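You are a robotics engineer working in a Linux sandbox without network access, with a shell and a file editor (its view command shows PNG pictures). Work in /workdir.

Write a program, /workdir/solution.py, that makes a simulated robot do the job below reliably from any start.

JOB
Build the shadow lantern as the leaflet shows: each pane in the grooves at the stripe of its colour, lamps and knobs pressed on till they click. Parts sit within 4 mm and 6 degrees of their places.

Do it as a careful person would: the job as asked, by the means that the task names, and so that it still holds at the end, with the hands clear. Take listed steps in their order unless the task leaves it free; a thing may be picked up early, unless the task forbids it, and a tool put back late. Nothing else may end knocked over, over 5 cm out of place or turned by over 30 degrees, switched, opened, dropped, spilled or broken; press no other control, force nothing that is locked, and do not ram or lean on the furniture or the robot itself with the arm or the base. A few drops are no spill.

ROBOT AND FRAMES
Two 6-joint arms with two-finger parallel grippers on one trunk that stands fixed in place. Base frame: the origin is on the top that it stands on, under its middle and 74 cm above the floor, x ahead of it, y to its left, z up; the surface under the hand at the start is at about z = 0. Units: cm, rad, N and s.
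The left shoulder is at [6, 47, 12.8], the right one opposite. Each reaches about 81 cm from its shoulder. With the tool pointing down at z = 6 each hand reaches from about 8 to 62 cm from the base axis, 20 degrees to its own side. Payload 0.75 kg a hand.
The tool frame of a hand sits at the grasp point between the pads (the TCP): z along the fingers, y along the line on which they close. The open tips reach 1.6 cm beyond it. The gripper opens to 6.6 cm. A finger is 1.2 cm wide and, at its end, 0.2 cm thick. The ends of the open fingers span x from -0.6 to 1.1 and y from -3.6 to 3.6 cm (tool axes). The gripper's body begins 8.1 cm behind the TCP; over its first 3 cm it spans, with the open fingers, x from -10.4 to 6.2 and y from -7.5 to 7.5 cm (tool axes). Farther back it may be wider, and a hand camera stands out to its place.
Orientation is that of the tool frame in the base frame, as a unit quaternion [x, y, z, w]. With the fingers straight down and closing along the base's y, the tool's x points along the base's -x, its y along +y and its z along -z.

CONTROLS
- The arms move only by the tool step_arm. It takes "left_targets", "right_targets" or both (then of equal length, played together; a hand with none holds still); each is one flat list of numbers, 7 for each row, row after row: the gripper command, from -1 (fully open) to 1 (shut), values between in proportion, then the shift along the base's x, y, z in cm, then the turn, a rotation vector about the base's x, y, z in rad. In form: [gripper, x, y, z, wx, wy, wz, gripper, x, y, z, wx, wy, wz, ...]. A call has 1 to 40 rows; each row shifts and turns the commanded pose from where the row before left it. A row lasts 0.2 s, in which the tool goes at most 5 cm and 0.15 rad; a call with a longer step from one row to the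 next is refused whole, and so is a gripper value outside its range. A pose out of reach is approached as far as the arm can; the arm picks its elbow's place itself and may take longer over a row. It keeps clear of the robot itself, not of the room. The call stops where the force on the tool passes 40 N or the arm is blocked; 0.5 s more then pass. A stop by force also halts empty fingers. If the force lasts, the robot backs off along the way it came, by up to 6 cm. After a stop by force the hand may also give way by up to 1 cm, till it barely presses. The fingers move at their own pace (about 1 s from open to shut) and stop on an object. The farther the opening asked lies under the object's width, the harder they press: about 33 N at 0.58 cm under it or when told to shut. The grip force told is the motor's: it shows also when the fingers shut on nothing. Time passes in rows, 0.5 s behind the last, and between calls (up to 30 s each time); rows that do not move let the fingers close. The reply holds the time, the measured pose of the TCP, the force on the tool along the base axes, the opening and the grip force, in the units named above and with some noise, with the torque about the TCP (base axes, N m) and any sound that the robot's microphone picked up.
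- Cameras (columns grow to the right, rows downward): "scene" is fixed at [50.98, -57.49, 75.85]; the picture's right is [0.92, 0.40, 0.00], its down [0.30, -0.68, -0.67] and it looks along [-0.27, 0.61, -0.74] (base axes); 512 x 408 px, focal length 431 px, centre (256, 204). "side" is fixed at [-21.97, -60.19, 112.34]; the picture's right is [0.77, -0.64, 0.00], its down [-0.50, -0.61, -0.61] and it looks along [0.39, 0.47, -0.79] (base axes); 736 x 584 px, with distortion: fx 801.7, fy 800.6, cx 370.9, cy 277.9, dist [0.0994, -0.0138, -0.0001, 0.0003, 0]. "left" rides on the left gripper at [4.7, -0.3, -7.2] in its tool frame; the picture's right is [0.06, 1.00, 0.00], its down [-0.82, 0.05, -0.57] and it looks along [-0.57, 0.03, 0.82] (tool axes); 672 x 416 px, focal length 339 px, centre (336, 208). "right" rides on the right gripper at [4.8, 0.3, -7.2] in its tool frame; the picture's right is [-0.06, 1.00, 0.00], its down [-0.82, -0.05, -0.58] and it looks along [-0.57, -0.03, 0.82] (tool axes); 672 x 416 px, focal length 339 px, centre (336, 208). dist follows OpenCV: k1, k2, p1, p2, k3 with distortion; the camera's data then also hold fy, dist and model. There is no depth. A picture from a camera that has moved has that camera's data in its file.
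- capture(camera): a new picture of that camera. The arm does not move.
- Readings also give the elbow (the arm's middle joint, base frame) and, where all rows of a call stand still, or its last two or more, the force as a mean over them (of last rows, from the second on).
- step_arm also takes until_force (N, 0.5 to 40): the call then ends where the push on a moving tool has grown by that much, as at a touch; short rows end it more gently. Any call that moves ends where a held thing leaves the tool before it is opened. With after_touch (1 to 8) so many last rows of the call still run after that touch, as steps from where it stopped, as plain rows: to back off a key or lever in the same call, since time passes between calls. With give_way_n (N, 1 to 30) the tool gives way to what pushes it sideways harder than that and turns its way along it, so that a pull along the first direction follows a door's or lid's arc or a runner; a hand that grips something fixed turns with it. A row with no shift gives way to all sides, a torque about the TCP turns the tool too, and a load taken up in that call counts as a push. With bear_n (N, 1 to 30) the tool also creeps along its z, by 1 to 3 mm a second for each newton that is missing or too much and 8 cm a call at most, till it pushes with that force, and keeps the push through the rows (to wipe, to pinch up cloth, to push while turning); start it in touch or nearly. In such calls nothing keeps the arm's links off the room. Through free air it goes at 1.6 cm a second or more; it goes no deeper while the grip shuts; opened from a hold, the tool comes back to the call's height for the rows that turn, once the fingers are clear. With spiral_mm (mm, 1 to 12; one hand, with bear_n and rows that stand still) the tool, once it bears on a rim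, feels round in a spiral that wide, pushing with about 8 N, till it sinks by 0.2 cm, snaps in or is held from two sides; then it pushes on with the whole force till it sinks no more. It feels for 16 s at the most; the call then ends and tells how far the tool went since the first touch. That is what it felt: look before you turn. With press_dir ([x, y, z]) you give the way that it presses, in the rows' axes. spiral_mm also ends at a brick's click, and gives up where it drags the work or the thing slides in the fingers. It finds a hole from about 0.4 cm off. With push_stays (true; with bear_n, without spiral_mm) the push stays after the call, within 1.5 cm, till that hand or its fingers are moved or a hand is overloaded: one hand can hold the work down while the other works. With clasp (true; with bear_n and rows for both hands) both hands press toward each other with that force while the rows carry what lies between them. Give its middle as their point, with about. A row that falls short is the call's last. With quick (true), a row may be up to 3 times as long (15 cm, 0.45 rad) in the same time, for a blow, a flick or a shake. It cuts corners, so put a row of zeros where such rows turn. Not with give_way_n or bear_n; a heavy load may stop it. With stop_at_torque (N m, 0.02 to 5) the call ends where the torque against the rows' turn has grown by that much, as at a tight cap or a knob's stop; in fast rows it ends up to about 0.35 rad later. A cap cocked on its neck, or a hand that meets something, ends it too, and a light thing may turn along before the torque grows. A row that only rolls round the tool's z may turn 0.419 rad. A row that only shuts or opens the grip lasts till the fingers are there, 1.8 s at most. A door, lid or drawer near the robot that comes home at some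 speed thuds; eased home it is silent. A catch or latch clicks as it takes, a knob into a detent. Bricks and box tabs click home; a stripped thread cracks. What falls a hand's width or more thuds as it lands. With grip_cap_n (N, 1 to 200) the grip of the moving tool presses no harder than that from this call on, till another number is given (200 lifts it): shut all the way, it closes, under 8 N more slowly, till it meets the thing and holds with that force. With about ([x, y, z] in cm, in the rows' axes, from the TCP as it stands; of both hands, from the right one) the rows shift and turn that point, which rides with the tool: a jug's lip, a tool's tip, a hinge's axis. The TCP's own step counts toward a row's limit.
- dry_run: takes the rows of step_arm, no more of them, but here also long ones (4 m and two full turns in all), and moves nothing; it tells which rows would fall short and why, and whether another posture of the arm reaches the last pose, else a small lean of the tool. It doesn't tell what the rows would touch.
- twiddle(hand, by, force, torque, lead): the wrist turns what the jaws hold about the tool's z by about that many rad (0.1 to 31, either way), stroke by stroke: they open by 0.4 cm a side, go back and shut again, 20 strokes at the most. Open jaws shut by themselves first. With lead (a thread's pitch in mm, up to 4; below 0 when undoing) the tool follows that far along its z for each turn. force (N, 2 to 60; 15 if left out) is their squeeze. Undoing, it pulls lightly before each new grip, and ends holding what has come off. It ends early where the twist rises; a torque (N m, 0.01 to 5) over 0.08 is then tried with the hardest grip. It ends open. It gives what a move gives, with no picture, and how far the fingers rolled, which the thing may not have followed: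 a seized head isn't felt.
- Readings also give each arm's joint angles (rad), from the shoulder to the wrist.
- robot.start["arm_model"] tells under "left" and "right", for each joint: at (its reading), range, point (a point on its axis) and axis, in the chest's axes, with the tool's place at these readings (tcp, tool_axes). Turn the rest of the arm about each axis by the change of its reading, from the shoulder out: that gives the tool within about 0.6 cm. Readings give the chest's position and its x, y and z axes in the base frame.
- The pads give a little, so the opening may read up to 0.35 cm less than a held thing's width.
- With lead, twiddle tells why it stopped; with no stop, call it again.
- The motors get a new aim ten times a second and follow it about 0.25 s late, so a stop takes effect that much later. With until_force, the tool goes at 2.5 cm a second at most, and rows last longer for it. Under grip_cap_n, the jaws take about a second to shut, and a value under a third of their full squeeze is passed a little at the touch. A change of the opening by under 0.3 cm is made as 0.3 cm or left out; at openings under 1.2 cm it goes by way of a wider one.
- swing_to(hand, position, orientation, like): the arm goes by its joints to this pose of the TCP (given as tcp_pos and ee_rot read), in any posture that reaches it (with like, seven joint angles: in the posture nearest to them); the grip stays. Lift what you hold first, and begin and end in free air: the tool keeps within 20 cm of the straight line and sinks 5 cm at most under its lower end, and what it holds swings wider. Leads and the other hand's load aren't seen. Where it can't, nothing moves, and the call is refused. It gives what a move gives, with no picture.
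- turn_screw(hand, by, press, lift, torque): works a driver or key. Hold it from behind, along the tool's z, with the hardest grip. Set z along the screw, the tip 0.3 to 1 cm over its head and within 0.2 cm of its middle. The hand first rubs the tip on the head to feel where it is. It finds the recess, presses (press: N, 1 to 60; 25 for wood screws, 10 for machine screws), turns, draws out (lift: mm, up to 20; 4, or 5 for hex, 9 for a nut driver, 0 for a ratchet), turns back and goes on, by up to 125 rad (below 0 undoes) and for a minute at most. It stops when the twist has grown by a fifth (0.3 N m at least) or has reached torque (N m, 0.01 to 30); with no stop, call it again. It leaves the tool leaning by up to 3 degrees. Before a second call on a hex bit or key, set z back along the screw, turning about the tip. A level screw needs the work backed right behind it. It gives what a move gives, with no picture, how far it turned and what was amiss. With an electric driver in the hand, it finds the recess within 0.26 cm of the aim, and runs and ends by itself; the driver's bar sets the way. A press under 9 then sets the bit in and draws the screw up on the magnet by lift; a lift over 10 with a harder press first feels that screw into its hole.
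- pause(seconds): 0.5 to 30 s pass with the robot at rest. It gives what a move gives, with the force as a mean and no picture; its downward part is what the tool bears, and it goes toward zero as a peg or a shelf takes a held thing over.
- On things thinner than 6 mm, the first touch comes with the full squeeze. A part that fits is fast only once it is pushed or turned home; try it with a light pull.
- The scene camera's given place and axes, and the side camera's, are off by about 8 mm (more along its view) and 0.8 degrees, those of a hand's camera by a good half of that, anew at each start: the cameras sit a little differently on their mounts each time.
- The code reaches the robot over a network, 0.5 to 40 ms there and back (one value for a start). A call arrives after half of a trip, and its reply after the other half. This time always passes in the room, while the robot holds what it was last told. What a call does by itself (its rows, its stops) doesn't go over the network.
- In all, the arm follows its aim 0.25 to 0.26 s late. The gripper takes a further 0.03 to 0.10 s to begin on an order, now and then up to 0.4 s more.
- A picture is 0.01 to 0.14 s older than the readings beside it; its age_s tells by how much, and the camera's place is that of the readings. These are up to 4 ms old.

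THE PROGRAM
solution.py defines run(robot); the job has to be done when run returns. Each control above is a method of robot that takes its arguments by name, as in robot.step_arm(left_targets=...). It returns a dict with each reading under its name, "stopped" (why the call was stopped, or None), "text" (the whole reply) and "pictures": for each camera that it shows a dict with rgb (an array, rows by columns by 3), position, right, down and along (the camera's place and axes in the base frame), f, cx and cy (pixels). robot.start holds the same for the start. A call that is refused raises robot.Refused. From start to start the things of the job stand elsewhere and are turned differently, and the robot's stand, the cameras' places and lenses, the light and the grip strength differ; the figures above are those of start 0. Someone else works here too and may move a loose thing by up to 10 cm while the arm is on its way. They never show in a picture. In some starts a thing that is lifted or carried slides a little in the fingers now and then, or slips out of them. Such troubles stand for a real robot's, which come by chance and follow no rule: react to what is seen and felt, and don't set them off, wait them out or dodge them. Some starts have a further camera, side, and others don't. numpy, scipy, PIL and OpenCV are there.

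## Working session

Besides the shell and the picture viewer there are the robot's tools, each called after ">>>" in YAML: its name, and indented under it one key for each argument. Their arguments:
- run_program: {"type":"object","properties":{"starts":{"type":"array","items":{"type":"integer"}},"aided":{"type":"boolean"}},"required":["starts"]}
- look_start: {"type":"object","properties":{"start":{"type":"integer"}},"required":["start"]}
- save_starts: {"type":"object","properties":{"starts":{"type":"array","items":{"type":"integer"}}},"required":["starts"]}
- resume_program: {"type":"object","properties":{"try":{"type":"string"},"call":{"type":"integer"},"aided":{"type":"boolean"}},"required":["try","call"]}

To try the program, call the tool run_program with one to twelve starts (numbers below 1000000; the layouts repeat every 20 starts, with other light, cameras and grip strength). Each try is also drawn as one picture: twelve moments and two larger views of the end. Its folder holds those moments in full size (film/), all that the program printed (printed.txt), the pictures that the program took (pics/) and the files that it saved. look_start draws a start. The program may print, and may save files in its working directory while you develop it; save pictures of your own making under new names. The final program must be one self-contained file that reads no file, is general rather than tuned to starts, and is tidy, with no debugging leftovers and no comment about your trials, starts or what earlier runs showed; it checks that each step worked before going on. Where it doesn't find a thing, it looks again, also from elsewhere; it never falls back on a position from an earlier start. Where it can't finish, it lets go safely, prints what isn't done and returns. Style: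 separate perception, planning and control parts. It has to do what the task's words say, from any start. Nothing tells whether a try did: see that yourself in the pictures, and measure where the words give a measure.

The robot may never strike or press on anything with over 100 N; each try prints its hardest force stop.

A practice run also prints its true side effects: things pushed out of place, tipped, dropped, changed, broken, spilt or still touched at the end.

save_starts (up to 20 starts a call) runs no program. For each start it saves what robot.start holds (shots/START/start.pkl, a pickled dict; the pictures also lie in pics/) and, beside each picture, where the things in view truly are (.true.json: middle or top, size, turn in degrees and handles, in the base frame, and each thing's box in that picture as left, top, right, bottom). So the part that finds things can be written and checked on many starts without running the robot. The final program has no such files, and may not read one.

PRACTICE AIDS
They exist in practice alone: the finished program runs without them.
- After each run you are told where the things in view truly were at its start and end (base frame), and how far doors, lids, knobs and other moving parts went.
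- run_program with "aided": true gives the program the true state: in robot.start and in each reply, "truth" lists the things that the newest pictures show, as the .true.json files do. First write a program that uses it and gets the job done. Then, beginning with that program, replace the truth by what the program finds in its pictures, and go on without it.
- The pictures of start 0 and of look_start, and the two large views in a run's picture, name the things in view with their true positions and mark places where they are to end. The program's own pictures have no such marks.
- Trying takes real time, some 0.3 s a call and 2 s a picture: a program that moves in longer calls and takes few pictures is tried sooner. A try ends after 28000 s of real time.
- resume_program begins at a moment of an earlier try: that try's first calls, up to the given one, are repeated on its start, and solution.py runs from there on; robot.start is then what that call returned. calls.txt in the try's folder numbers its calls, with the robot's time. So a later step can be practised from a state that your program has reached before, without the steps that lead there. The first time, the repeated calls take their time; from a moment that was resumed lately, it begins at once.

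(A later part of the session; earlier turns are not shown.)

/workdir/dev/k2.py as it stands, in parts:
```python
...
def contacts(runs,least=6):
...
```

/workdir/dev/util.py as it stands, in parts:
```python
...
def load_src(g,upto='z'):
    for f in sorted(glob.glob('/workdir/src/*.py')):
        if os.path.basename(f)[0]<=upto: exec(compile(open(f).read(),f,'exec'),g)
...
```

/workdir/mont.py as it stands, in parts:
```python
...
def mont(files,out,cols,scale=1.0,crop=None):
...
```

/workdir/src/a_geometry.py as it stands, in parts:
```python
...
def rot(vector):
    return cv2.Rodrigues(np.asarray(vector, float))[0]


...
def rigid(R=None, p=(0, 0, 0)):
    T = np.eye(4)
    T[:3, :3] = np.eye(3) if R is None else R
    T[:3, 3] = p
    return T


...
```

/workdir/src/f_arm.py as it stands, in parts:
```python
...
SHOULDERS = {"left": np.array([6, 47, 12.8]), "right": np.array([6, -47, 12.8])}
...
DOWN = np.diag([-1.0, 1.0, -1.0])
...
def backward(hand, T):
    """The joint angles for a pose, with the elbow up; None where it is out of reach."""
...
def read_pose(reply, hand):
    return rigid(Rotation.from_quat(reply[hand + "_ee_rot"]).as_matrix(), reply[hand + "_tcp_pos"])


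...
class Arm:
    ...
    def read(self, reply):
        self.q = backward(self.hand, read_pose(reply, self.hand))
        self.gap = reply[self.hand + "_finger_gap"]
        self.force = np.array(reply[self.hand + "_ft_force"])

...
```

```bash
cd /workdir; cat src/j_survey.py src/k_builder.py dev/harness.py dev/x_exp.py dev/util.py dev/calls.py dev/k2.py
```

```text
# ======================================================================================
# Control 2: looking around
# ======================================================================================

# Viewpoints as (swing, tilt, distance); the swing is outward for positive values.
BASE_VIEWS = [(0, 5, 34), (50, 22, 37), (-35, 8, 34), (80, 5, 33), (0, 25, 38), (25, 12, 35)]
TRAY_VIEWS = {"right": [((20, -24, 2), 20, 5, 32), ((30, -32, 2), -45, 10, 33), ((35, -22, 4), 45, 10, 32), ((26, -22, 2), -50, 10, 33)],
              "left": [((22, 26, 2), 0, 5, 32), ((24, 16, 2), 45, 10, 33), ((37, 20, 4), 45, 15, 34), ((34, 18, 3), -30, 10, 33)]}
REST_VIEWS = [(0, 28, 43), (20, 25, 43), (0, 20, 45), (40, 20, 45)]
STANDS = (PANE_RACK, POST_RACK, SPINDLE_BLOCK)
LOOSE = {DRUM: 1, FRAME: 1, WHEEL: 1, LAMP: 2, KNOB: 4}


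class Surveyor:
    """Moves the cameras about to find the base and the parts."""

    def __init__(self, robot):
        self.scene = Scene(robot)
        arms = list(self.scene.arms.values())
        self.drives = {arm: Drive(robot, arm, arms, robot.start) for arm in arms}

    def go(self, arm, q):
        if np.abs(q - arm.q).max() > 0.01:
            self.drives[arm].follow(Space(self.scene, arm).route(q), 3.5)

    def face(self, arm, target, views):
        """Brings the camera to the first of these viewpoints that is free; says whether there was one."""
        space, outward = Space(self.scene, arm), -np.sign(SHOULDERS[arm.hand][1])
        for swing, tilt, distance in views:
            q = viewpoint(arm, np.array(target, float), outward * swing, tilt, distance)
            if q is not None and space.clearance(q) >= ROOM:
                self.go(arm, q)
                return True
        return False

    def site(self):
        base = self.scene.base
        return base.middle if base else np.append(np.mean(AREAS["base"], 1), DECK)

    def rest(self, arm):
        """Draws an arm back to its own side, from where it overlooks the base."""
        if not self.face(arm, self.site(), REST_VIEWS):
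            raise Setback(f"the {arm.hand} arm cannot draw back")

    def calibrate(self, arm):
        """Learns the arm's errors from the base and the fingers as its camera sees them."""
        scene, sightings = self.scene, 0
        for view in BASE_VIEWS:
            if sightings < 3 and self.face(arm, self.site(), [view]):
                shots = [scene.photograph(arm)]
                print(arm.hand, "fingers", np.round(scene.study(shots, [arm], search if not sightings else Fit)[arm], 2))
                if scene.base is None:
                    scene.base = next(iter(scene.find(BASE, shots, AREAS["base"], slack=1.0)), None)
                    sightings += scene.base is not None
                else:
                    found = scene.study(shots, [scene.base], search)[scene.base]
                    print(arm.hand, "base", np.round(found, 2))
                    sightings += found[0] >= SEEN
        if sightings < 2:
            raise Setback(f"the {arm.hand} camera does not find the base")

    def missing(self, arm):
        kinds = [thing.kind for thing in self.scene.things]
        wanted = {**dict.fromkeys(STANDS, 1), **LOOSE}
        return {kind: n - kinds.count(kind) for kind, n in wanted.items() if kind.hand == arm.hand and n > kinds.count(kind)}

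    def scan(self, arm):
        """Looks over the arm's side, again from elsewhere while something is missing."""
        for turn in (0, 30, -25):
            if not self.missing(arm):
                break
            shots = [self.scene.photograph(arm) for target, swing, tilt, distance in TRAY_VIEWS[arm.hand]
                     if self.face(arm, target, [(swing + turn, tilt, distance), (turn, 5, distance + 2)])]
            for kind, count in self.missing(arm).items():
                if kind in STANDS:
                    self.scene.find_stand(kind, shots, AREAS[arm.hand])
                else:
                    self.scene.find(kind, shots, AREAS[arm.hand], count)

    def survey(self):
        scene = self.scene
        for hand in ("right", "left"):
            arm = scene.arms[hand]
            self.rest(scene.other(arm))
            self.calibrate(arm)
            self.scan(arm)
        scene.surveyed = True
        scene.depth = max(thing.hull().high[:, 0].max() for thing in scene.things)


# ======================================================================================
# Control 3: taking a part and seating it
# ======================================================================================

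GRIP_DOUBT = np.array([0.15, 0.04, 0.15, 0.008, 0.05, 0.008])


class Builder(Surveyor):

    def reach(self, arm, T):
        q = arm.joints_for(T)
        if q is None:
            raise Setback(f"a pose is beyond the {arm.hand} arm's reach")
        return q

    def take(self, plan):
        scene, arm, part, kind = self.scene, plan.arm, plan.part, plan.part.kind
        drive = self.drives[arm]
        drive.fingers(kind.opening)
        self.go(arm, self.reach(arm, backed(plan.grasp(), 6)))
        scene.belief.loosen(part.pose, spread(0.12, 0.03, 0.3, 0.5))
        share, points = scene.study([scene.photograph(arm)], [part], search)[part]
        print("  before grasp", round(share, 2), points, part.middle)
        if share < SEEN:
            raise Setback(f"the {kind.name} is not where it was")
        drive.line(backed(plan.grasp(), 2.5))
        drive.line(plan.grasp())
        print("  grasp error", twist_between(plan.grasp(), arm.pose()))
        drive.fingers(0, kind.squeeze)
        print("  gap", arm.gap, "error", twist_between(plan.grasp(), arm.pose()))
        if abs(arm.gap - kind.width + 0.1) > 0.45:
            raise Setback(f"the fingers missed the {kind.name}")
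        slip = inverse(arm.pose()) @ plan.grasp() @ rigid(None, PINCH)
        slip = rigid(rot_y(rotvec(slip[:3, :3])[1]), slip[:3, 3] * (1, 0, 1))
        scene.put(part, slip, GRIP_DOUBT, arm, inverse(plan.pinch))
        drive.line(shifted(arm.pose(), kind.lift * UP), free=False)

    def held_at(self, plan, rise):
        """The tool's pose with the part that far over the mouth of its seat."""
        return shifted(mouth(self.scene, plan), rise * UP) @ inverse(plan.part.on_parent)

    def depth(self, plan):
        tip = plan.part.kind.tip * UP
        return (apply(mouth(self.scene, plan), tip) - apply(plan.part.T, tip))[2]

    def bring(self, plan):
        kind = plan.part.kind
        self.go(plan.arm, self.reach(plan.arm, self.held_at(plan, kind.clear - kind.entry)))
        self.drives[plan.arm].line(self.held_at(plan, 1.0))

    def observe(self, plan):
        """Measures the held part against its seat, with both hands' cameras."""
        scene, part, observer = self.scene, plan.part, self.scene.other(plan.arm)
        subjects = [part, scene.base] + hosts_of(scene, part.kind, plan.seat)
        scene.belief.loosen(part.pose, GRIP_DOUBT * (1, 0.3, 1, 0.3, 0.6, 0.3))
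        arm = plan.arm
        for look in range(4):
            found = scene.study([scene.photograph(arm)], subjects, search if look < 2 else Fit)
            doubt = misgiving(scene, plan, scene.belief.cov)
            print("  look", arm.hand, [np.round(v, 2).tolist() for v in found.values()], "doubt %.3f" % doubt,
                  "grip", twist_between(rigid(None, PINCH), part.pose.T), "off", twist_between(mouth(scene, plan), part.T) @ part.kind.gauge.T)
            if look and doubt < 0.03:
                break
            hope, q = best_view(scene, plan, subjects)
            if q is None or look and hope > 0.85 * doubt:
                break
            arm = observer
            self.go(observer, q)

    def probe(self, plan, offset, tolerance=0.045):
        """Lines the part up over a spot at its seat's mouth and lowers it; gives how deep it went."""
        arm, drive, part = plan.arm, self.drives[plan.arm], plan.part
        T = shifted(self.held_at(plan, 0), offset)
        goal = self.reach(arm, T)
        J = jacobian(arm.hand, goal, apply(forward(arm.hand, goal) @ part.on_parent, part.kind.tip * UP))
        sink = -J[2, 1]
        gauge = np.diag([1, 1, 0, 3, 3, part.kind.span]) @ (J + np.outer(J[:, 1], J[2]) / sink)

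        def shoulder(depth):
            return arm.q[1] + (depth - self.depth(plan)) / sink

        if self.depth(plan) > -0.55:
            drive.nod(shoulder(-0.8), True)
        drive.settle(goal, gauge, tolerance)
        before = gauge @ (arm.q - goal)
        drive.nod(shoulder(0.55), False)
        print("    probe", 10 * np.array(offset[:2]), "before", 10 * before[[0, 1, 3, 4, 5]], "after", 10 * (gauge @ (arm.q - goal))[[0, 1, 3, 4, 5]],
              "depth %.2f" % self.depth(plan), "F", arm.force)
        return self.depth(plan)
# ---- development harness (appended to the program for practice runs only)
import pickle as _pk, time as _time, traceback as _tb, sys as _sys, io as _io, os as _os
np.set_printoptions(linewidth=200, suppress=True, precision=3)
class Logged:
    def __init__(s, robot):
        s.r=robot; s.start=robot.start; s.Refused=robot.Refused; s.log=[]; s.n=0; s.truth={}; s.note(robot.start)
    def note(s,rep):
        for t in rep.get('truth') or []: pass
        if rep.get('truth'): s.truth=rep['truth']
    def __getattr__(s,name):
        f=getattr(s.r,name)
        def call(**kw):
            rep=f(**kw); s.n+=1; s.note(rep); s.last=rep
            r=dict(rep); r['pictures']={c:{k:v for k,v in p.items() if k!='rgb'} for c,p in (rep.get('pictures') or {}).items()}
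            s.log.append((s.n,name,kw,r)); return rep
        return call
    def save(s):
        st=dict(s.start); st['pictures']={c:{k:v for k,v in p.items() if k!='rgb'} for c,p in (st.get('pictures') or {}).items()}
        _pk.dump((st,s.log),open('log.pkl','wb'))
def _consts():
    return {n:v for n,v in globals().items() if isinstance(v,(Kind,Stand,Shape,type)) and not n.startswith('_')}
def dump_state(obj,robot,name):
    ids={id(v):n for n,v in _consts().items() if not isinstance(v,type) or v.__module__==Kind.__module__}
    class P(_pk.Pickler):
        def persistent_id(s,o):
            return 'robot' if o is robot else ids.get(id(o))
    with open(name,'wb') as f: P(f).dump(obj)
def load_state(name,robot):
    class U(_pk.Unpickler):
        def persistent_load(s,n): return robot if n=='robot' else globals()[n]
    return U(open(name,'rb')).load()
def near(robot,part):
    c=[t for t in robot.truth if np.linalg.norm(np.array(t['centre'])-part.middle)<2.5 and part.kind.name.split()[-1] in t['name']]
    return [(t['centre'],t['foot_top_z'],t['tilt']) for t in c],part.middle.round(2)
def run(robot):
    robot=Logged(robot); t=_time.time(); so=_sys.stdout; _sys.stdout=open('out.txt','w',buffering=1)
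    try:
        job=load_state('/workdir/runs/009_start0/s0.pkl',robot); job.__class__=Builder; sc=job.scene
        todo=[s for step in LEAFLET[:2] for s in sorted(step,key=lambda s:-np.linalg.norm((sc.base.T@s[1])[:3,3]-SHOULDERS[s[0].hand]))]
        for kind,seat in todo:
            for a in sc.arms.values(): job.rest(a)
            dump_state(job,robot,f's{robot.n}.pkl')
            plan=plan_move(sc,[t for t in sc.things if t.kind is kind and t.parent is not sc.base],seat); arm=plan.arm; d=job.drives[arm]; o=sc.other(arm); part=plan.part
            print(kind.name,robot.n,round(_time.time()-t)); job.drives[o].fingers(OPEN)
            job.take(plan); job.bring(plan); job.observe(plan); print('  ',robot.n,near(robot,part))
            for off in [(.25,0,0),(0,.16,0),(-.1,0,0),(0,0,0),(0,0,0),(0,0,0)]:
                dep=job.probe(plan,off)
                if dep>.25 and not any(off): break
            d.line(job.held_at(plan,-kind.entry-.1),0.5,free=False); print('  down',robot.n,'depth %.2f'%job.depth(plan),arm.force,d.sounds)
            for f in (5,10,15,20,25)[:5 if kind.press else 2]:
                d.push(apply(forward(arm.hand,arm.q)@part.on_parent,0*UP),f); print('  push',f,'depth %.2f'%job.depth(plan),arm.force,twist_between(mouth(sc,plan),part.T),d.sounds)
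            d.relax(); d.fingers(kind.release); sc.put(part,seat,spread(.05,.3,1.5,0),sc.base)
            d.line(backed(arm.pose(),5)); print('  check',sc.study([sc.photograph(o)],[part,sc.base],search).values(),twist_between(seat,part.on_parent),near(robot,part))
        for a in sc.arms.values(): job.rest(a)
        dump_state(job,robot,f's{robot.n}.pkl')
    except Exception: print(_tb.format_exc())
    _sys.stdout=so
    print('time',_time.time()-t)
    robot.save()
import sys,glob,json,pickle,re,os
import numpy as np, cv2
np.set_printoptions(linewidth=200,suppress=True,precision=3)
sys.path[:0]=['/workdir/dev','/workdir']
from mont import mont
from zoom import zoom
def load_src(g,upto='z'):
    for f in sorted(glob.glob('/workdir/src/*.py')):
        if os.path.basename(f)[0]<=upto: exec(compile(open(f).read(),f,'exec'),g)
def picfile(f):
    j=json.load(open(f[:-4]+'.json')); j['rgb']=cv2.imread(f)[...,::-1]; return j
def camT(p):
    R=np.array([p['right'],p['down'],p['along']]).T; u,_,v=np.linalg.svd(R); T=np.eye(4); T[:3,:3]=u@v; T[:3,3]=p['position']; return T
def sub(f,a,b,n=1):
    s=open(f).read(); assert a in s,(f,a); open(f,'w').write(s.replace(a,b) if n==0 else s.replace(a,b,n))
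def overlay(shot,fit,s=2,box=None,gamma=.7,hull=False):
    im=cv2.resize(shot.rgb[...,::-1].astype(np.uint8),None,fx=s,fy=s,interpolation=cv2.INTER_CUBIC); im=(255*(im/255.)**gamma).astype(np.uint8)
    for c in (fit.contours if hasattr(fit,'contours') else fit):
        if c.shot is not shot: continue
        T=shot.placed[c.item]; px=shot.pixels(c.points@T[:3,:3].T+T[:3,3])
        for u,h in zip(px,c.hits()):
            cv2.circle(im,(int((u[0]+.5)*s*8-4),int((u[1]+.5)*s*8-4)),7,(0,255,0) if h>.3 else (255,0,255),-1,cv2.LINE_AA,3)
    if box is not None: im=im[max(0,int(box[1]*s)):int(box[3]*s),max(0,int(box[0]*s)):int(box[2]*s)]
    return im
class Replay:
    """serves a logged try: exact=True call by call, else the readings just before each next picture"""
    Refused=Exception
    def __init__(s,run,exact=False,first=0):
        s.dir=glob.glob(f'/workdir/runs/{run}')[0]; s.start,s.log=pickle.load(open(s.dir+'/log.pkl','rb')); s.k=first; s.exact=exact
        s.files=sorted(f for f in glob.glob(s.dir+'/pics/*.png') if not os.path.basename(f).startswith('000_'))
        caps=[i for i,e in enumerate(s.log) if e[1]=='capture']; s.file=dict(zip(caps,s.files[len(s.files)-len(caps):])); s.truth=s.start.get('truth')
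    def nextcap(s):
        while s.log[s.k][1]!='capture': s.k+=1
    def step_arm(s,**kw):
        if s.exact: s.k+=1; return s.log[s.k-1][3]
        j=s.k
        while j<len(s.log) and s.log[j][1]!='capture': j+=1
        while s.log[j-1][1]=='capture': j-=1
        return s.log[j-1][3]
    def capture(s,camera):
        s.nextcap(); rep=s.log[s.k][3]; assert camera in rep['pictures'],('camera differs',s.k)
        p=dict(rep['pictures'][camera]); p['rgb']=cv2.imread(s.file[s.k])[...,::-1]; s.k+=1; s.lastfile=s.file[s.k-1]
        return dict(rep,pictures={camera:p})
def load_all(g):
    load_src(g); exec(compile(open('/workdir/dev/harness.py').read(),'harness','exec'),g)
from util import *; load_src(globals())
# calls.py RUN first last : readings call by call
st,log=pickle.load(open(glob.glob(f'runs/{sys.argv[1]}')[0]+'/log.pkl','rb'))
for n,name,kw,rep in log[int(sys.argv[2])-1:int(sys.argv[3])]:
    if name=='capture': print(n,'capture',kw['camera']); continue
    h='left' if 'left_targets' in kw else 'right'; rows=np.reshape(kw.get(h+'_targets',[0]*7),(-1,7))
    ex=[l for l in rep['text'].split('\n') if not re.match(r'(left|right|clock|chest)',l)]
    print(n,h[0],len(rows),'d',rows[:,1:4].sum(0).round(2),'p',rep[h+'_tcp_pos'],'F',rep[h+'_ft_force'],'T',rep[h+'_ft_torque'],'gap',rep[h+'_finger_gap'],rep[h+'_finger_force'],rep['stopped'] or '',ex or '')
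from util import *; load_src(globals())
# commanded pose rebuilt from rows; prints joint error against torque where the force is high
def contacts(runs,least=6):
    aim=None
    for run in runs:
        st,log=pickle.load(open(glob.glob(f'runs/{run}')[0]+'/log.pkl','rb'))
        aim=aim or {h:rigid(DOWN,st[h+'_tcp_pos']) for h in SHOULDERS}
        for n,name,kw,rep in log:
            for h in SHOULDERS:
                if h+'_targets' not in kw: continue
                for r in np.reshape(kw[h+'_targets'],(-1,7)): aim[h]=rigid(rot(r[4:])@aim[h][:3,:3],aim[h][:3,3]+r[1:4])
                T=read_pose(rep,h); q=backward(h,T); c=backward(h,aim[h]); J=jacobian(h,q,T[:3,3]); J[:3]/=100
                w=np.r_[rep[h+'_ft_force'],rep[h+'_ft_torque']]
                if np.linalg.norm(w[:3])>least or n<0: print(run,n,h[0],'err',(1000*(q-c)).round(),'tau',(J.T@w).round(2),'F',w[:3])
contacts(['009_start0','010_start0'],2.5); contacts(['009_start0','012_start0'],7)
```

```bash
cd /workdir; grep -v settle runs/013_start0/out.txt; ls runs/013_start0 runs/013_start0/film runs/013_start0/pics | head -80
```

```text
lamp 1 4
  before grasp 0.88 53 [ 17.856 -23.475   1.807]
  grasp error [-0.013  0.098 -0.068 -0.004 -0.002  0.002]
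  gap 1.24 error [-0.047  0.098 -0.073 -0.004 -0.004  0.002]
  look right [[0.77, 29.0], [0.97, 255.0]] doubt 0.076 grip [ 0.072 -0.002  0.013 -0.     0.036  0.   ] off [-0.078  0.06   0.223  0.009  0.039  0.   ]
  look left [[0.92, 24.0], [0.9, 514.0]] doubt 0.043 grip [-0.018 -0.018  0.182 -0.001  0.06   0.   ] off [-0.12   0.014  0.184  0.008  0.063  0.   ]
   14 ([([32.8, -4.7, 6.0], [4.6, 7.4], 0)], array([32.77, -4.59,  5.81]))
    probe [2.5 0. ] before [-0.041 -0.167 -0.516  0.224  0.   ] after [ 0.1    0.055 -0.489  0.18   0.   ] depth 0.14 F [-0.1 -1.2  1. ]
    probe [0.  1.6] before [-0.327 -1.283 -0.14   0.129  0.   ] after [ 0.756 -1.593 -0.152  0.041  0.   ] depth -0.30 F [-0.7 -0.8  0.1]
    probe [-1.  0.] before [-0.219  0.806 -0.337  0.147  0.   ] after [-0.118  0.825 -0.338  0.167  0.   ] depth -0.10 F [-1.  -2.4  0.1]
    probe [0 0] before [ 1.021  0.336 -0.268  0.474  0.   ] after [ 2.875  0.455 -0.211  0.398  0.   ] depth 0.19 F [-2.3 -3.2  1.1]
    probe [0 0] before [-0.007  1.095 -0.217  0.138  0.   ] after [ 0.306  0.358 -0.307  0.125  0.   ] depth -0.15 F [-0.6 -1.6  0.5]
    probe [0 0] before [ 0.446  0.169 -0.412  0.094  0.   ] after [ 0.612  0.459 -0.438  0.128  0.   ] depth 0.15 F [-1.5 -2.3  0.4]
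  down 86 depth 0.17 [-1.2 -3.  10.8] []
  push 5 depth 0.17 [0.1 2.  0.9] [ 0.14  -0.088 -0.169 -0.005 -0.014  0.002] []
  push 10 depth 0.18 [3.2 5.6 5.8] [ 0.052 -0.077 -0.184 -0.013 -0.009  0.013] []
  push 15 depth 0.39 [3.8 7.8 8.6] [-0.196 -0.097 -0.39  -0.02   0.     0.027] []
  push 20 depth 0.77 [4.3 8.1 8.9] [-0.567 -0.058 -0.772 -0.03   0.019  0.038] []
  push 25 depth 0.78 [ 5.4 11.3 17.8] [-0.587 -0.082 -0.781 -0.046  0.022  0.046] []
  check dict_values([(np.float64(0.7049911722857901), 47), (np.float64(0.81706090259552), 500)]) [ 0.02   0.027  0.136 -0.004  0.001  0.   ] ([([32.8, -4.8, 4.3], [2.9, 5.7], 0)], array([32.75, -4.59,  4.14]))
lamp 97 266
  before grasp 0.89 54 [ 17.891 -18.825   1.79 ]
  grasp error [-0.071 -0.072 -0.059 -0.002 -0.001 -0.001]
  gap 1.24 error [-0.031 -0.029 -0.055 -0.003  0.003 -0.003]
  look right [[0.77, 31.0], [0.92, 289.0]] doubt 0.077 grip [ 0.142  0.013  0.026 -0.002  0.066  0.   ] off [-0.084  0.127  0.204 -0.002  0.072  0.   ]
  look left [[0.96, 25.0], [0.9, 458.0]] doubt 0.029 grip [ 0.046  0.001  0.221 -0.002  0.09   0.   ] off [-0.038  0.082  0.158 -0.004  0.096  0.   ]
   110 ([([29.4, -4.1, 5.9], [4.4, 7.3], 3)], array([29.32, -3.89,  5.73]))
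    probe [2.5 0. ] before [ 0.993 -0.551 -0.461  0.693  0.   ] after [-0.742 -0.859 -0.574  0.695  0.   ] depth 0.83 F [ 2.   1.9 -2.8]
    probe [0.  1.6] before [-1.09  -1.23  -0.472  0.38   0.   ] after [-0.667 -0.381 -0.359  0.354  0.   ] depth -0.11 F [0.7 0.9 2. ]
    probe [-1.  0.] before [ 0.094  0.251 -0.524  0.249  0.   ] after [ 0.444 -0.084 -0.544  0.279  0.   ] depth 0.10 F [-1.5 -1.9  0.3]
    probe [0 0] before [ 0.432  0.43  -0.105 -0.27   0.   ] after [ 0.41   1.367 -0.006 -0.295  0.   ] depth 0.17 F [-1.8 -3.   0.5]
    probe [0 0] before [ 0.115  0.639 -0.167 -0.192  0.   ] after [ 0.244  1.413 -0.052 -0.207  0.   ] depth 0.03 F [-1.3 -2.   0.6]
    probe [0 0] before [ 0.109 -0.019 -0.119 -0.244  0.   ] after [ 0.17   0.458 -0.081 -0.261  0.   ] depth 0.18 F [-0.2 -2.5  0.7]
  down 174 depth 0.94 [0.4 0.3 1.6] []
  push 5 depth 1.08 [2.1 4.6 0.9] [-0.056  0.003 -1.079  0.014  0.001 -0.008] []
  push 10 depth 1.13 [4.8 5.5 4.5] [-0.143 -0.048 -1.131  0.018  0.006 -0.014] []
  push 15 depth 1.14 [6.1 8.1 9.5] [-0.149 -0.061 -1.136  0.03   0.014 -0.027] []
  push 20 depth 1.14 [ 7.2 10.5 13.7] [-0.173 -0.064 -1.138  0.041  0.02  -0.042] []
  push 25 depth 1.14 [ 9.6 13.2 16.8] [-0.192 -0.068 -1.142  0.054  0.025 -0.056] []
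  check dict_values([(np.float64(0.27968582413766696), 46), (np.float64(0.08951768588797547), 448)]) [0. 0. 0. 0. 0. 0.] ([([31.3, -2.9, 3.1], [2.2, 4.1], 90)], array([29.28, -4.01,  4.01]))
spindle 185 520
  before grasp 0.89 59 [ 36.874 -34.472   7.023]
  grasp error [ 0.186  0.008 -0.106  0.    -0.001 -0.002]
  gap 1.06 error [ 0.173  0.014 -0.116  0.    -0.001 -0.002]
  look right [[0.82, 84.0], [0.05, 213.0]] doubt 0.062 grip [-0.078 -0.006 -0.115  0.     0.006 -0.   ] off [-0.176 -0.04   0.25   0.004  0.009  0.   ]
  look left [[0.95, 72.0], [0.15, 441.0]] doubt 0.047 grip [-0.26  -0.035  0.151 -0.001  0.018  0.   ] off [-0.224 -0.098  0.192  0.005  0.02   0.   ]
  look left [[1.0, 57.0], [0.16, 464.0]] doubt 0.046 grip [-0.273 -0.037  0.17  -0.001  0.019  0.   ] off [-0.226 -0.11   0.207  0.004  0.022  0.   ]
  look left [[0.96, 80.0], [0.29, 353.0]] doubt 0.040 grip [-0.255 -0.035  0.142 -0.001  0.017  0.   ] off [-0.212 -0.122  0.247  0.002  0.019  0.   ]
   205 ([([31.2, -4.4, 9.7], [3.2, 16.2], 1)], array([31.16, -4.37,  9.57]))
    probe [2.5 0. ] before [ 0.225 -0.045 -0.565  0.269  0.   ] after [ 1.401  0.263 -0.446  0.114  0.   ] depth -0.07 F [-1.8 -1.8  5.9]
    probe [0.  1.6] before [-0.128 -0.019  0.122 -0.176  0.   ] after [ 0.455  1.482  0.264 -0.284  0.   ] depth -0.08 F [-1.9 -3.4 -0.2]
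    probe [-1.  0.] before [ 0.899  1.463  0.889 -0.086  0.   ] after [ 1.217  3.031  1.078 -0.069  0.   ] depth -0.07 F [-0.6 -2.3  3.5]
    probe [0 0] before [0.383 0.719 0.835 0.201 0.   ] after [0.855 1.3   0.904 0.177 0.   ] depth -0.05 F [-2.3 -4.9  1.1]
    probe [0 0] before [-0.247  0.201  0.623  0.528  0.   ] after [-0.175  0.513  0.656  0.526  0.   ] depth -0.06 F [-0.4 -1.1  5.8]
    probe [0 0] before [ 0.648 -2.311 -0.328  1.078  0.   ] after [-0.495 -3.25  -0.441  1.152  0.   ] depth -0.07 F [-0.2  0.2  8. ]
  down 277 depth -0.02 [ 1.2  3.1 13.1] []
  push 5 depth -0.02 [2.9 4.2 5.1] [ 0.352 -0.056  0.021 -0.012 -0.035  0.005] []
  push 10 depth -0.01 [3.4 4.6 9.6] [ 0.176 -0.039  0.012 -0.013 -0.032  0.007] []
  check dict_values([(np.float64(0.7697531882373766), 87), (np.float64(0.2716069605427387), 437)]) [ 0.029  0.088  0.183 -0.012  0.006  0.   ] ([([31.0, -4.6, 8.9], [2.4, 15.3], 0)], array([30.95, -4.43,  7.03]))
runs/013_start0:
calls.txt
film
film.png
log.pkl
out.txt
pics
printed.txt
s1.pkl
s185.pkl
s285.pkl
s97.pkl
solution.py

runs/013_start0/film:
00_102s.png
01_124s.png
02_147s.png
03_174s.png
04_208s.png
05_245s.png
06_304s.png
07_358s.png
08_420s.png
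09_501s.png
10_587s.png
11_657s.png

runs/013_start0/pics:
043_left.json
043_left.png
049_right.json
049_right.png
058_right.json
058_right.png
061_left.json
061_left.png
155_left.json
155_left.png
162_right.json
162_right.png
170_right.json
170_right.png
172_left.json
172_left.png
251_left.json
251_left.png
258_right.json
258_right.png
266_right.json
266_right.png
268_left.json
268_left.png
270_left.json
270_left.png
273_left.json
273_left.png
358_left.json
358_left.png
```

View /workdir/start0/pics/000_scene.png

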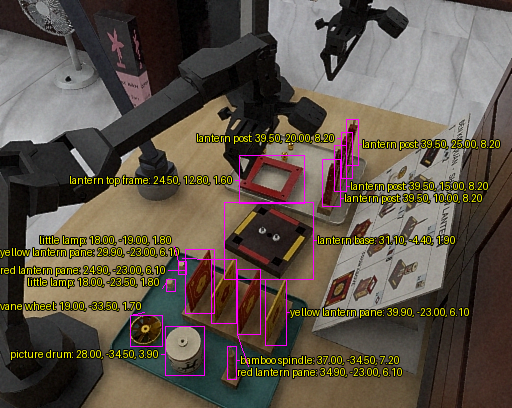

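View /workdir/runs/013_start0/film.png

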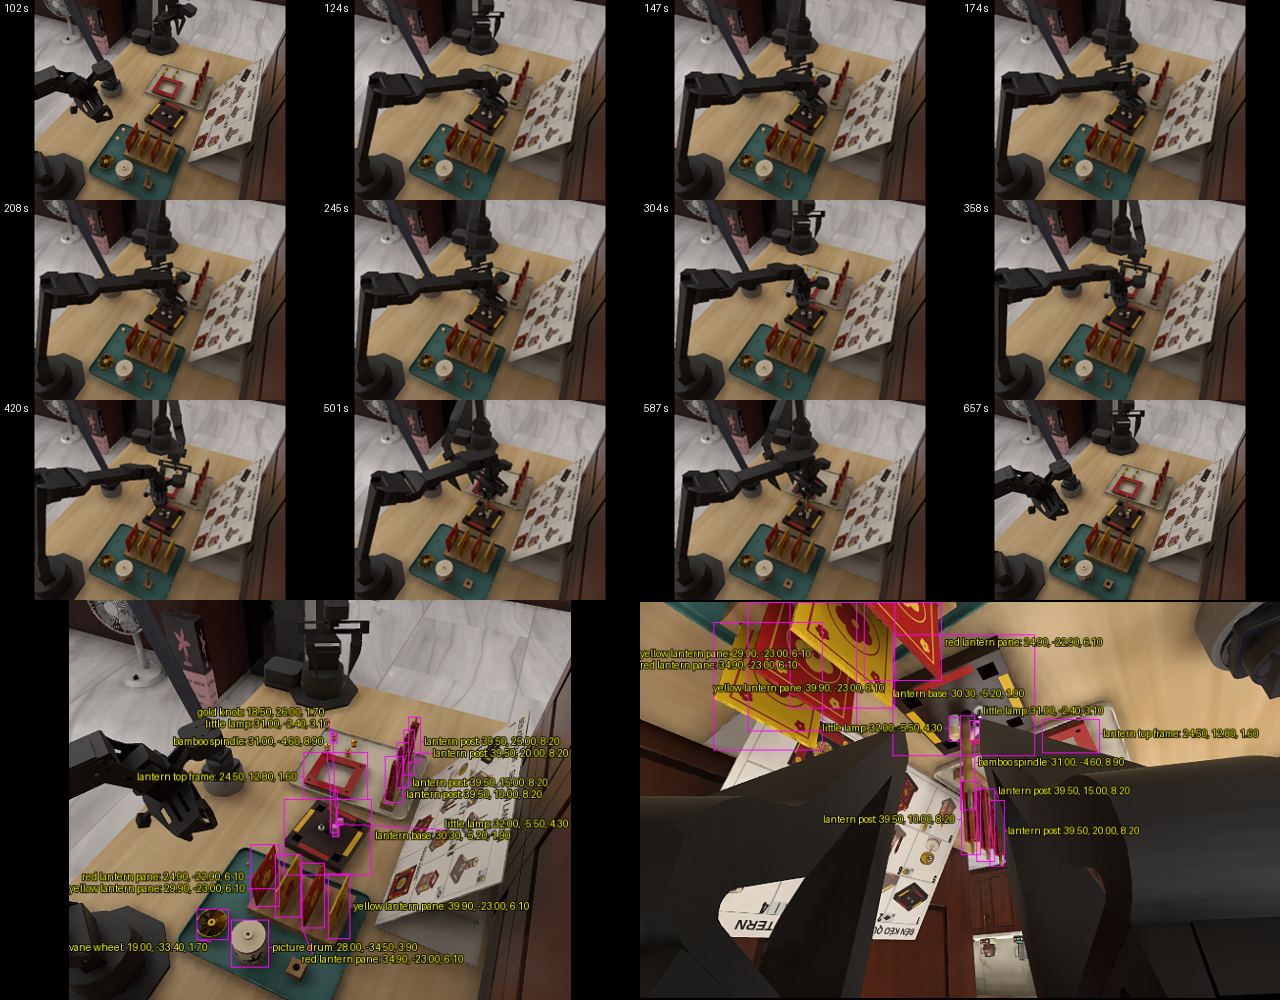

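```bash
cd /workdir; python3 dev/calls.py 013_start0 76 96; python3 dev/calls.py 013_start0 168 186; cat mont.py zoom.py
```

```text
76 r 7 d [0.06 0.02 0.09] p [32.94, -4.59, 7.82] F [-0.2, -1.3, -1.2] T [0.08, -0.07, -0.01] gap 1.24 33.0  
77 r 7 d [-0.    0.03  0.04] p [32.96, -4.61, 7.9] F [-1.2, -1.3, -1.8] T [0.1, -0.03, -0.04] gap 1.24 32.5  
78 r 7 d [ 0.02 -0.02  0.08] p [32.99, -4.61, 8.03] F [0.8, -1.6, -1.1] T [0.11, -0.01, -0.05] gap 1.24 32.3  
79 r 7 d [-0.02  0.03  0.14] p [32.99, -4.57, 8.12] F [0.4, -0.1, -0.5] T [-0.1, 0.05, 0.03] gap 1.24 32.5  
80 r 7 d [0.04 0.01 0.09] p [32.92, -4.55, 8.15] F [-0.9, -0.9, -1.2] T [0.07, -0.05, -0.05] gap 1.24 33.1  
81 r 7 d [-0.07  0.02  0.03] p [32.97, -4.55, 8.2] F [-0.4, -0.7, 0.2] T [0.09, -0.01, 0.0] gap 1.24 33.4  
82 r 7 d [ 0.05 -0.    0.05] p [33.03, -4.55, 8.25] F [-0.5, -2.5, -1.6] T [0.09, -0.05, -0.02] gap 1.24 32.9  
83 r 7 d [0.01 0.04 0.06] p [32.95, -4.45, 8.36] F [0.8, -0.1, -1.4] T [0.04, -0.03, -0.01] gap 1.24 33.5  
84 r 7 d [-0.05 -0.06 -0.34] p [32.97, -4.56, 8.0] F [-0.8, -0.4, -0.6] T [-0.03, -0.07, -0.02] gap 1.24 32.8  
85 r 7 d [-0.09 -0.23 -2.34] p [32.9, -4.66, 6.56] F [-1.5, -2.3, 0.4] T [0.09, -0.03, -0.02] gap 1.24 33.0  
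86 r 5 d [-0.17 -0.08 -0.45] p [32.97, -4.66, 6.54] F [-1.2, -3.0, 10.8] T [-0.23, 0.18, -0.01] gap 1.24 33.1  
87 r 5 d [ 0.17 -0.19  0.64] p [32.95, -4.67, 6.54] F [0.1, 2.0, 0.9] T [0.12, -0.06, -0.01] gap 1.24 33.5  
88 r 5 d [-0.17 -0.41 -0.74] p [32.89, -4.73, 6.52] F [3.2, 5.6, 5.8] T [0.14, -0.08, -0.03] gap 1.24 33.2  
89 r 5 d [-0.24 -0.45 -0.74] p [32.81, -4.94, 6.31] F [3.8, 7.8, 8.6] T [0.13, -0.02, 0.02] gap 1.24 33.3  
90 r 5 d [-0.27 -0.59 -0.89] p [32.63, -5.22, 5.92] F [4.3, 8.1, 8.9] T [0.2, -0.19, -0.06] gap 1.24 33.8  
91 r 5 d [-0.41 -0.6  -1.  ] p [32.6, -5.23, 5.9] F [5.4, 11.3, 17.8] T [0.15, -0.09, -0.02] gap 1.24 32.5  
92 r 1 d [0.85 1.9  3.47] p [32.57, -5.23, 6.03] F [-2.3, -4.0, -1.7] T [0.04, -0.02, -0.02] gap 1.24 33.2  
93 r 1 d [0. 0. 0.] p [32.55, -5.16, 6.05] F [-0.5, -0.4, -0.3] T [-0.06, 0.08, 0.01] gap 2.46 0.1  
94 r 10 d [-0.42 -0.47  5.07] p [32.26, -5.43, 11.11] F [-0.6, 0.9, -1.2] T [0.07, -0.02, 0.0] gap 2.46 0.0  
95 capture left
96 l 20 d [-4.36 16.05 16.01] p [20.55, 18.72, 26.01] F [0.0, -0.9, 1.6] T [0.06, 0.05, -0.01] gap 6.6 0.1  
168 r 7 d [-0.   -0.02 -0.02] p [29.33, -4.22, 7.77] F [1.5, 1.4, -0.2] T [-0.07, 0.01, -0.04] gap 1.24 33.0  
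169 r 7 d [-0.    0.01  0.06] p [29.41, -4.22, 7.81] F [0.6, 0.9, -1.9] T [0.09, -0.06, 0.02] gap 1.24 32.7  
170 r 7 d [-0.1  -0.2  -2.26] p [29.36, -4.28, 6.59] F [-1.3, -2.0, 0.6] T [0.06, -0.08, 0.06] gap 1.24 33.2  
171 r 5 d [0.1  0.27 1.9 ] p [29.4, -3.99, 7.67] F [1.3, 0.7, -0.2] T [0.08, 0.0, 0.03] gap 1.24 33.0  
172 r 7 d [-0.05 -0.15 -0.18] p [29.39, -4.32, 7.49] F [-0.5, -2.3, -0.6] T [0.02, 0.02, -0.01] gap 1.24 33.5  
173 r 6 d [-0.08 -0.24 -1.84] p [29.34, -4.39, 6.44] F [-0.2, -2.5, 0.7] T [0.04, -0.05, 0.01] gap 1.24 32.9  
174 r 4 d [ 0.04 -0.21 -0.98] p [29.42, -4.38, 5.71] F [0.4, 0.3, 1.6] T [-0.1, 0.02, -0.02] gap 1.24 32.8  
175 r 5 d [-0.21  0.06  0.43] p [29.34, -4.49, 5.57] F [2.1, 4.6, 0.9] T [-0.06, -0.04, 0.01] gap 1.24 32.8  
176 r 5 d [-0.37 -0.43 -0.83] p [29.31, -4.58, 5.52] F [4.8, 5.5, 4.5] T [-0.02, -0.06, 0.0] gap 1.24 32.9  
177 r 5 d [-0.31 -0.42 -0.72] p [29.35, -4.61, 5.52] F [6.1, 8.1, 9.5] T [0.1, -0.19, 0.04] gap 1.24 33.1  
178 r 5 d [-0.2  -0.39 -0.66] p [29.36, -4.64, 5.52] F [7.2, 10.5, 13.7] T [0.04, -0.15, -0.01] gap 1.24 32.7  
179 r 5 d [-0.23 -0.4  -0.64] p [29.38, -4.68, 5.52] F [9.6, 13.2, 16.8] T [0.15, -0.23, 0.0] gap 1.24 32.9  
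180 r 1 d [1.41 1.64 3.38] p [29.36, -4.72, 5.51] F [0.6, 1.1, -2.4] T [0.12, -0.05, 0.0] gap 1.24 33.7  
181 r 1 d [0. 0. 0.] p [29.3, -4.69, 5.52] F [2.2, 3.0, -0.9] T [-0.1, 0.02, 0.0] gap 2.46 0.2  
182 r 10 d [-0.68 -0.45  4.91] p [28.76, -4.87, 10.51] F [0.6, 1.6, -0.7] T [-0.01, 0.02, 0.03] gap 2.46 0.1  
183 capture left
184 l 20 d [-8.   12.01 16.16] p [19.93, 18.54, 25.96] F [-0.3, -1.0, 0.4] T [0.08, 0.05, 0.04] gap 6.6 0.1  
185 r 15 d [-10.15 -21.84  14.31] p [18.67, -26.69, 25.81] F [-0.2, -0.5, -1.3] T [0.09, -0.05, 0.0] gap 2.46 0.0  
186 l 1 d [0. 0. 0.] p [19.93, 18.54, 25.94] F [0.3, -0.4, 0.5] T [0.06, 0.02, -0.02] gap 6.6 0.2  
import sys,cv2,numpy as np
def mont(files,out,cols,scale=1.0,crop=None):
    ims=[]
    for f in files:
        im=cv2.imread(f) if isinstance(f,str) else f
        if crop: im=im[crop[1]:crop[3],crop[0]:crop[2]]
        if scale!=1: im=cv2.resize(im,None,fx=scale,fy=scale,interpolation=cv2.INTER_CUBIC if scale>1 else cv2.INTER_AREA)
        im=im.copy()
        if isinstance(f,str): cv2.putText(im,f[-28:],(3,12),0,0.4,(0,255,0),1)
        ims.append(im)
    h=max(i.shape[0] for i in ims);w=max(i.shape[1] for i in ims)
    rows=(len(ims)+cols-1)//cols
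    M=np.zeros((rows*h,cols*w,3),np.uint8)
    for k,i in enumerate(ims):
        M[k//cols*h:k//cols*h+i.shape[0],k%cols*w:k%cols*w+i.shape[1]]=i
    cv2.imwrite(out,M)
if __name__=='__main__':
    mont(sys.argv[4:],sys.argv[1],int(sys.argv[2]),float(sys.argv[3]))
import sys,cv2,numpy as np
from mont import mont
def zoom(f,box,s=3,gamma=1.0,grid=0):
    im=cv2.imread(f) if isinstance(f,str) else f
    x0,y0,x1,y1=box
    im=cv2.resize(im[y0:y1,x0:x1],None,fx=s,fy=s,interpolation=cv2.INTER_CUBIC)
    im=(255*(im/255.)**gamma).astype(np.uint8)
    if grid:
        for x in range((x0//grid+1)*grid,x1,grid):
            X=int((x-x0+.5)*s); cv2.line(im,(X,0),(X,6),(0,255,0)); cv2.putText(im,str(x),(X-10,16),0,.35,(0,255,0))
        for y in range((y0//grid+1)*grid,y1,grid):
            Y=int((y-y0+.5)*s); cv2.line(im,(0,Y),(6,Y),(0,255,0)); cv2.putText(im,str(y),(8,Y+4),0,.35,(0,255,0))
    return im
```

```bash
cd /workdir; cat > /tmp/z1.py <<'E'
import sys; sys.path[:0]=['/workdir/dev','/workdir']
from util import *
P='runs/013_start0/pics/'
mont([P+f+'.png' for f in ('058_right','061_left','155_left','170_right','172_left','251_left')],'v/a.png',2,1.0)
E
python3 /tmp/z1.py; sed -i 's/^contacts(\[.*$//' dev/k2.py; cat > /tmp/k3.py <<'E'
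import sys; sys.path[:0]=['/workdir/dev','/workdir']
exec(open('/workdir/dev/k2.py').read())
contacts(['009_start0','013_start0'],5.5)
E
python3 /tmp/k3.py
```

```text
013_start0 86 r err [ -5.  -6. -20.   6.  42.  -6.] tau [-0.31 -4.93 -2.22  0.04  0.38  0.04] F [-1.2 -3.  10.8]
013_start0 88 r err [  2.  -7. -17.  10.  18.  -7.] tau [ 0.12 -3.47 -4.04  0.2  -1.68  0.02] F [3.2 5.6 5.8]
013_start0 89 r err [  0. -16. -19.  15.  10. -11.] tau [ 0.51 -4.97 -5.58  0.37 -2.17 -0.01] F [3.8 7.8 8.6]
013_start0 90 r err [  4. -21. -27.  10.  10.  -1.] tau [ 0.3  -5.31 -5.99  0.24 -2.43  0.04] F [4.3 8.1 8.9]
013_start0 91 r err [  5. -35. -37.   6.  -2.   4.] tau [ 0.73 -9.85 -9.76  0.42 -3.35  0.02] F [ 5.4 11.3 17.8]
013_start0 176 r err [ -5. -13.  -8.  -4.  10.  -9.] tau [-0.75 -2.7  -3.72 -0.5  -1.53 -0.01] F [4.8 5.5 4.5]
013_start0 177 r err [ -9. -22. -18.  -3.   5.  -9.] tau [-0.65 -5.49 -6.4  -0.66 -2.48 -0.05] F [6.1 8.1 9.5]
013_start0 178 r err [ -7. -31. -24. -11.  -0.  -2.] tau [-0.61 -7.64 -8.51 -0.67 -3.11 -0.01] F [ 7.2 10.5 13.7]
013_start0 179 r err [ -8. -42. -28. -10. -11.  -5.] tau [ -0.98  -9.53 -10.77  -0.85  -4.06  -0.01] F [ 9.6 13.2 16.8]
013_start0 216 r err [ -1. -12.  -4.   2.  21.  -5.] tau [ 0.31 -3.   -1.26  0.15  0.42 -0.  ] F [-1.8 -1.8  5.9]
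013_start0 252 r err [ -5.  -9.  -1.   5.  23. -10.] tau [-0.28 -0.62  0.88 -0.17  0.98  0.01] F [-2.3 -4.9  1.1]
013_start0 264 r err [ -4. -11.  -5.   5.  24.  -5.] tau [-0.09 -2.72 -1.35 -0.05  0.33 -0.01] F [-0.4 -1.1  5.8]
013_start0 276 r err [ -5. -11.  -9.   5.  30.  -6.] tau [ 0.16 -3.71 -2.14  0.15  0.25 -0.01] F [-0.2  0.2  8. ]
013_start0 277 r err [ -7. -15. -18.   6.  28.  -9.] tau [ 0.25 -6.37 -4.73  0.26 -0.7   0.02] F [ 1.2  3.1 13.1]
013_start0 278 r err [ -4.   2. -14.   4.  24.  -5.] tau [-0.18 -2.63 -2.92  0.03 -1.18 -0.01] F [2.9 4.2 5.1]
013_start0 279 r err [ -5.  -9. -17.   9.  21.  -6.] tau [-0.3  -4.78 -4.39  0.02 -1.29  0.  ] F [3.4 4.6 9.6]
```

View /workdir/v/a.png

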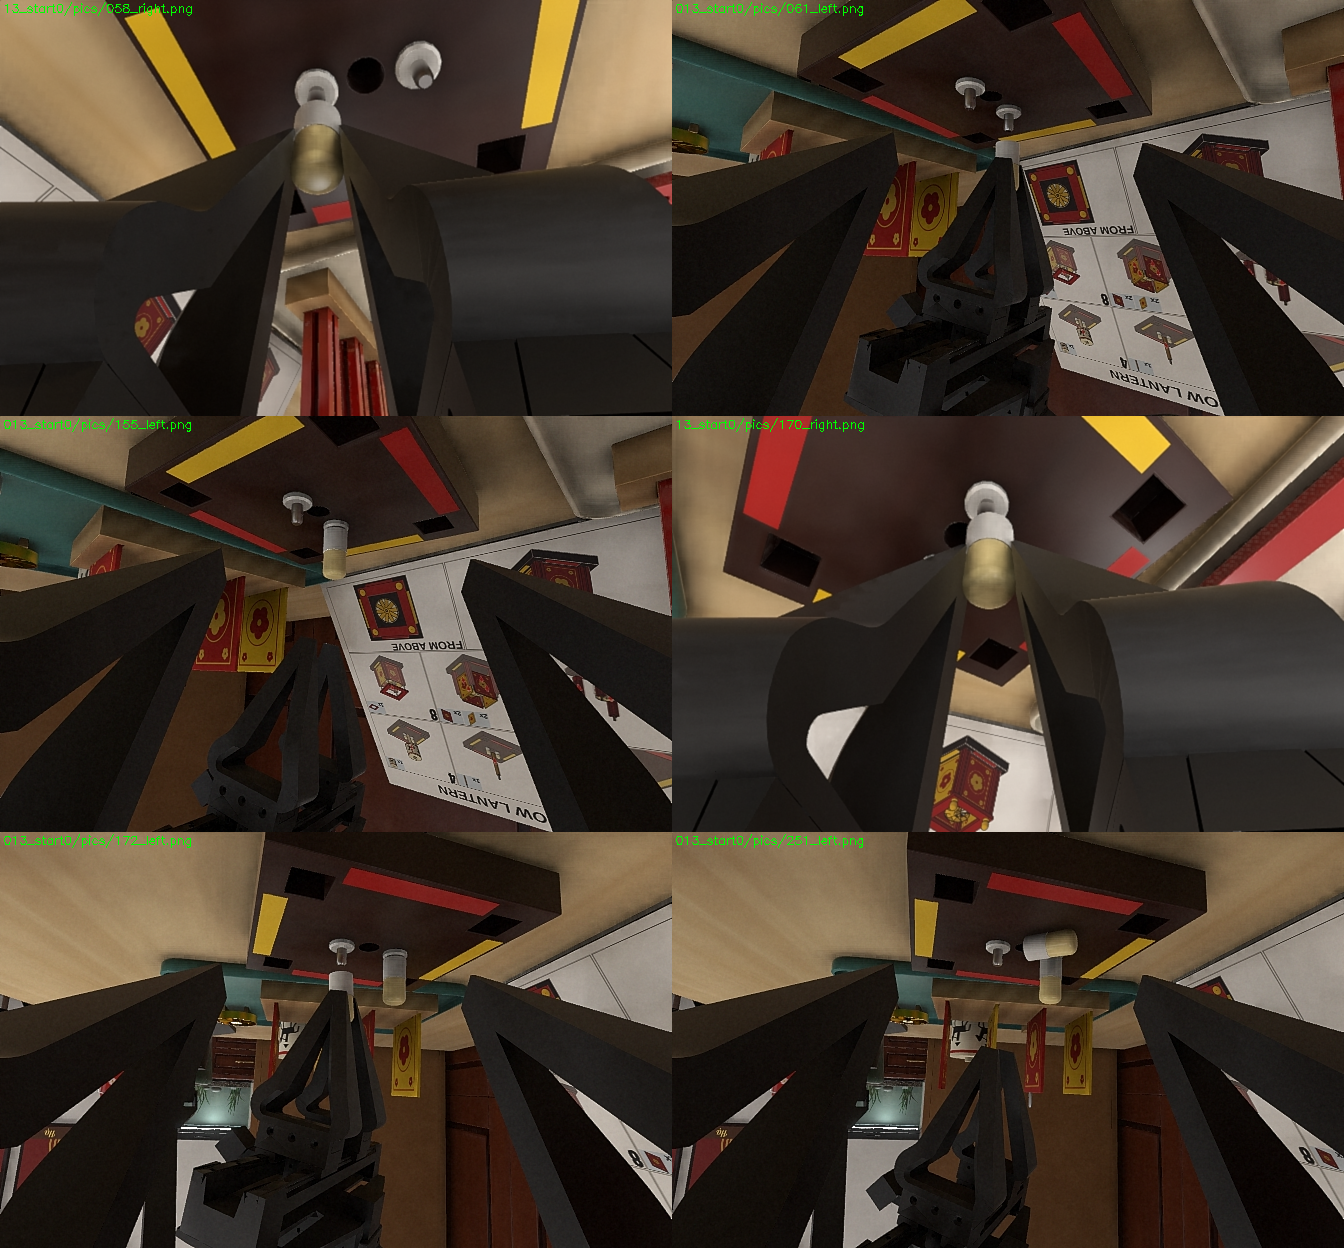

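```bash
cd /workdir; cat > dev/k3.py <<'E'
from util import *; load_src(globals())
# per call: joint commands of each row (mrad, against the joints before the call) and where the joints ended
def calls(runs):
    aim=None
    for run in runs:
        st,log=pickle.load(open(glob.glob(f'runs/{run}')[0]+'/log.pkl','rb'))
        aim=aim or {h:rigid(DOWN,st[h+'_tcp_pos']) for h in SHOULDERS}
        prev={h:backward(h,read_pose(st,h)) for h in SHOULDERS}
        for n,name,kw,rep in log:
            for h in SHOULDERS:
                q=backward(h,read_pose(rep,h))
                if h+'_targets' in kw:
                    cs=[backward(h,aim[h])]
                    for r in np.reshape(kw[h+'_targets'],(-1,7)):
                        aim[h]=rigid(rot(r[4:])@aim[h][:3,:3],aim[h][:3,3]+r[1:4]); cs.append(backward(h,aim[h]))
                    yield run,n,h,prev[h],cs,q,rep
                prev[h]=q
if __name__=='__main__':
    a,b=int(sys.argv[1]),int(sys.argv[2])
    for run,n,h,q0,cs,q,rep in calls(sys.argv[3:]):
        if run==sys.argv[-1] and a<=n<=b:
            cs=np.array(cs); f=lambda v:' '.join('%6.1f'%x for x in 1000*v)
            print(n,len(cs)-1,'| dq',f(q-q0),'| q-last',f(q-cs[-1]),'| q-max',f(q-cs[1:].max(0)))
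E
python3 dev/k3.py 15 60 009_start0 013_start0; python3 - <<'E'
import pickle
st,log=pickle.load(open('/workdir/runs/013_start0/log.pkl','rb'))
print(log[20][3]['text']); print([k for k in log[20][3]])
E
```

```text
clock: 144.7
left_tcp_pos: [24.79, 2.96, 9.66]
left_ee_rot: [0.362, 0.84, -0.147, 0.376]
left_ft_force: [0.3, -0.6, -0.2]
left_ft_torque: [0.02, -0.03, 0.02]
left_finger_gap: 6.6
left_finger_force: 0.1
left_joint angles: [1.328, 0.168, 0.0, 2.058, -1.196, 0.424, 1.518]
left_elbow: [8.61, 36.48, 41.41]
right_tcp_pos: [33.19, -4.67, 6.59]
right_ee_rot: [-0.545, 0.832, 0.068, 0.082]
right_ft_force: [1.5, 2.3, 0.3]
right_ft_torque: [-0.07, 0.07, -0.01]
right_finger_gap: 1.24
right_finger_force: 32.7
right_joint angles: [0.976, 0.449, 0.0, 1.503, 0.073, 0.988, -0.218]
right_elbow: [16.29, -31.79, 37.32]
right joints allow a turn about the tool's z of: [3.142, -2.793]
chest position: [-0.01, -0.0, 12.78]
chest axes: [[1.0, 0.0, 0.0], [0.0, 1.0, 0.0], [0.0, 0.0, 1.0]]
['stopped', 'text', 'clock', 'left_tcp_pos', 'left_ee_rot', 'left_ft_force', 'left_ft_torque', 'left_finger_gap', 'left_finger_force', 'left_joint angles', 'left_elbow', 'right_tcp_pos', 'right_ee_rot', 'right_ft_force', 'right_ft_torque', 'right_finger_gap', 'right_finger_force', 'right_joint angles', 'right_elbow', "right joints allow a turn about the tool's z of", 'chest position', 'chest axes', 'truth', 'pictures']Traceback (most recent call last):
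  File "/workdir/dev/k3.py", line 20, in <module>
    for run,n,h,q0,cs,q,rep in calls(sys.argv[3:]):
                               ~~~~~^^^^^^^^^^^^^^
  File "/workdir/dev/k3.py", line 11, in calls
    q=backward(h,read_pose(rep,h))
                 ~~~~~~~~~^^^^^^^
  File "/workdir/src/f_arm.py", line 56, in read_pose
    return rigid(Rotation.from_quat(reply[hand + "_ee_rot"]).as_matrix(), reply[hand + "_tcp_pos"])
                                    ~~~~~^^^^^^^^^^^^^^^^^^
KeyError: 'left_ee_rot'
```

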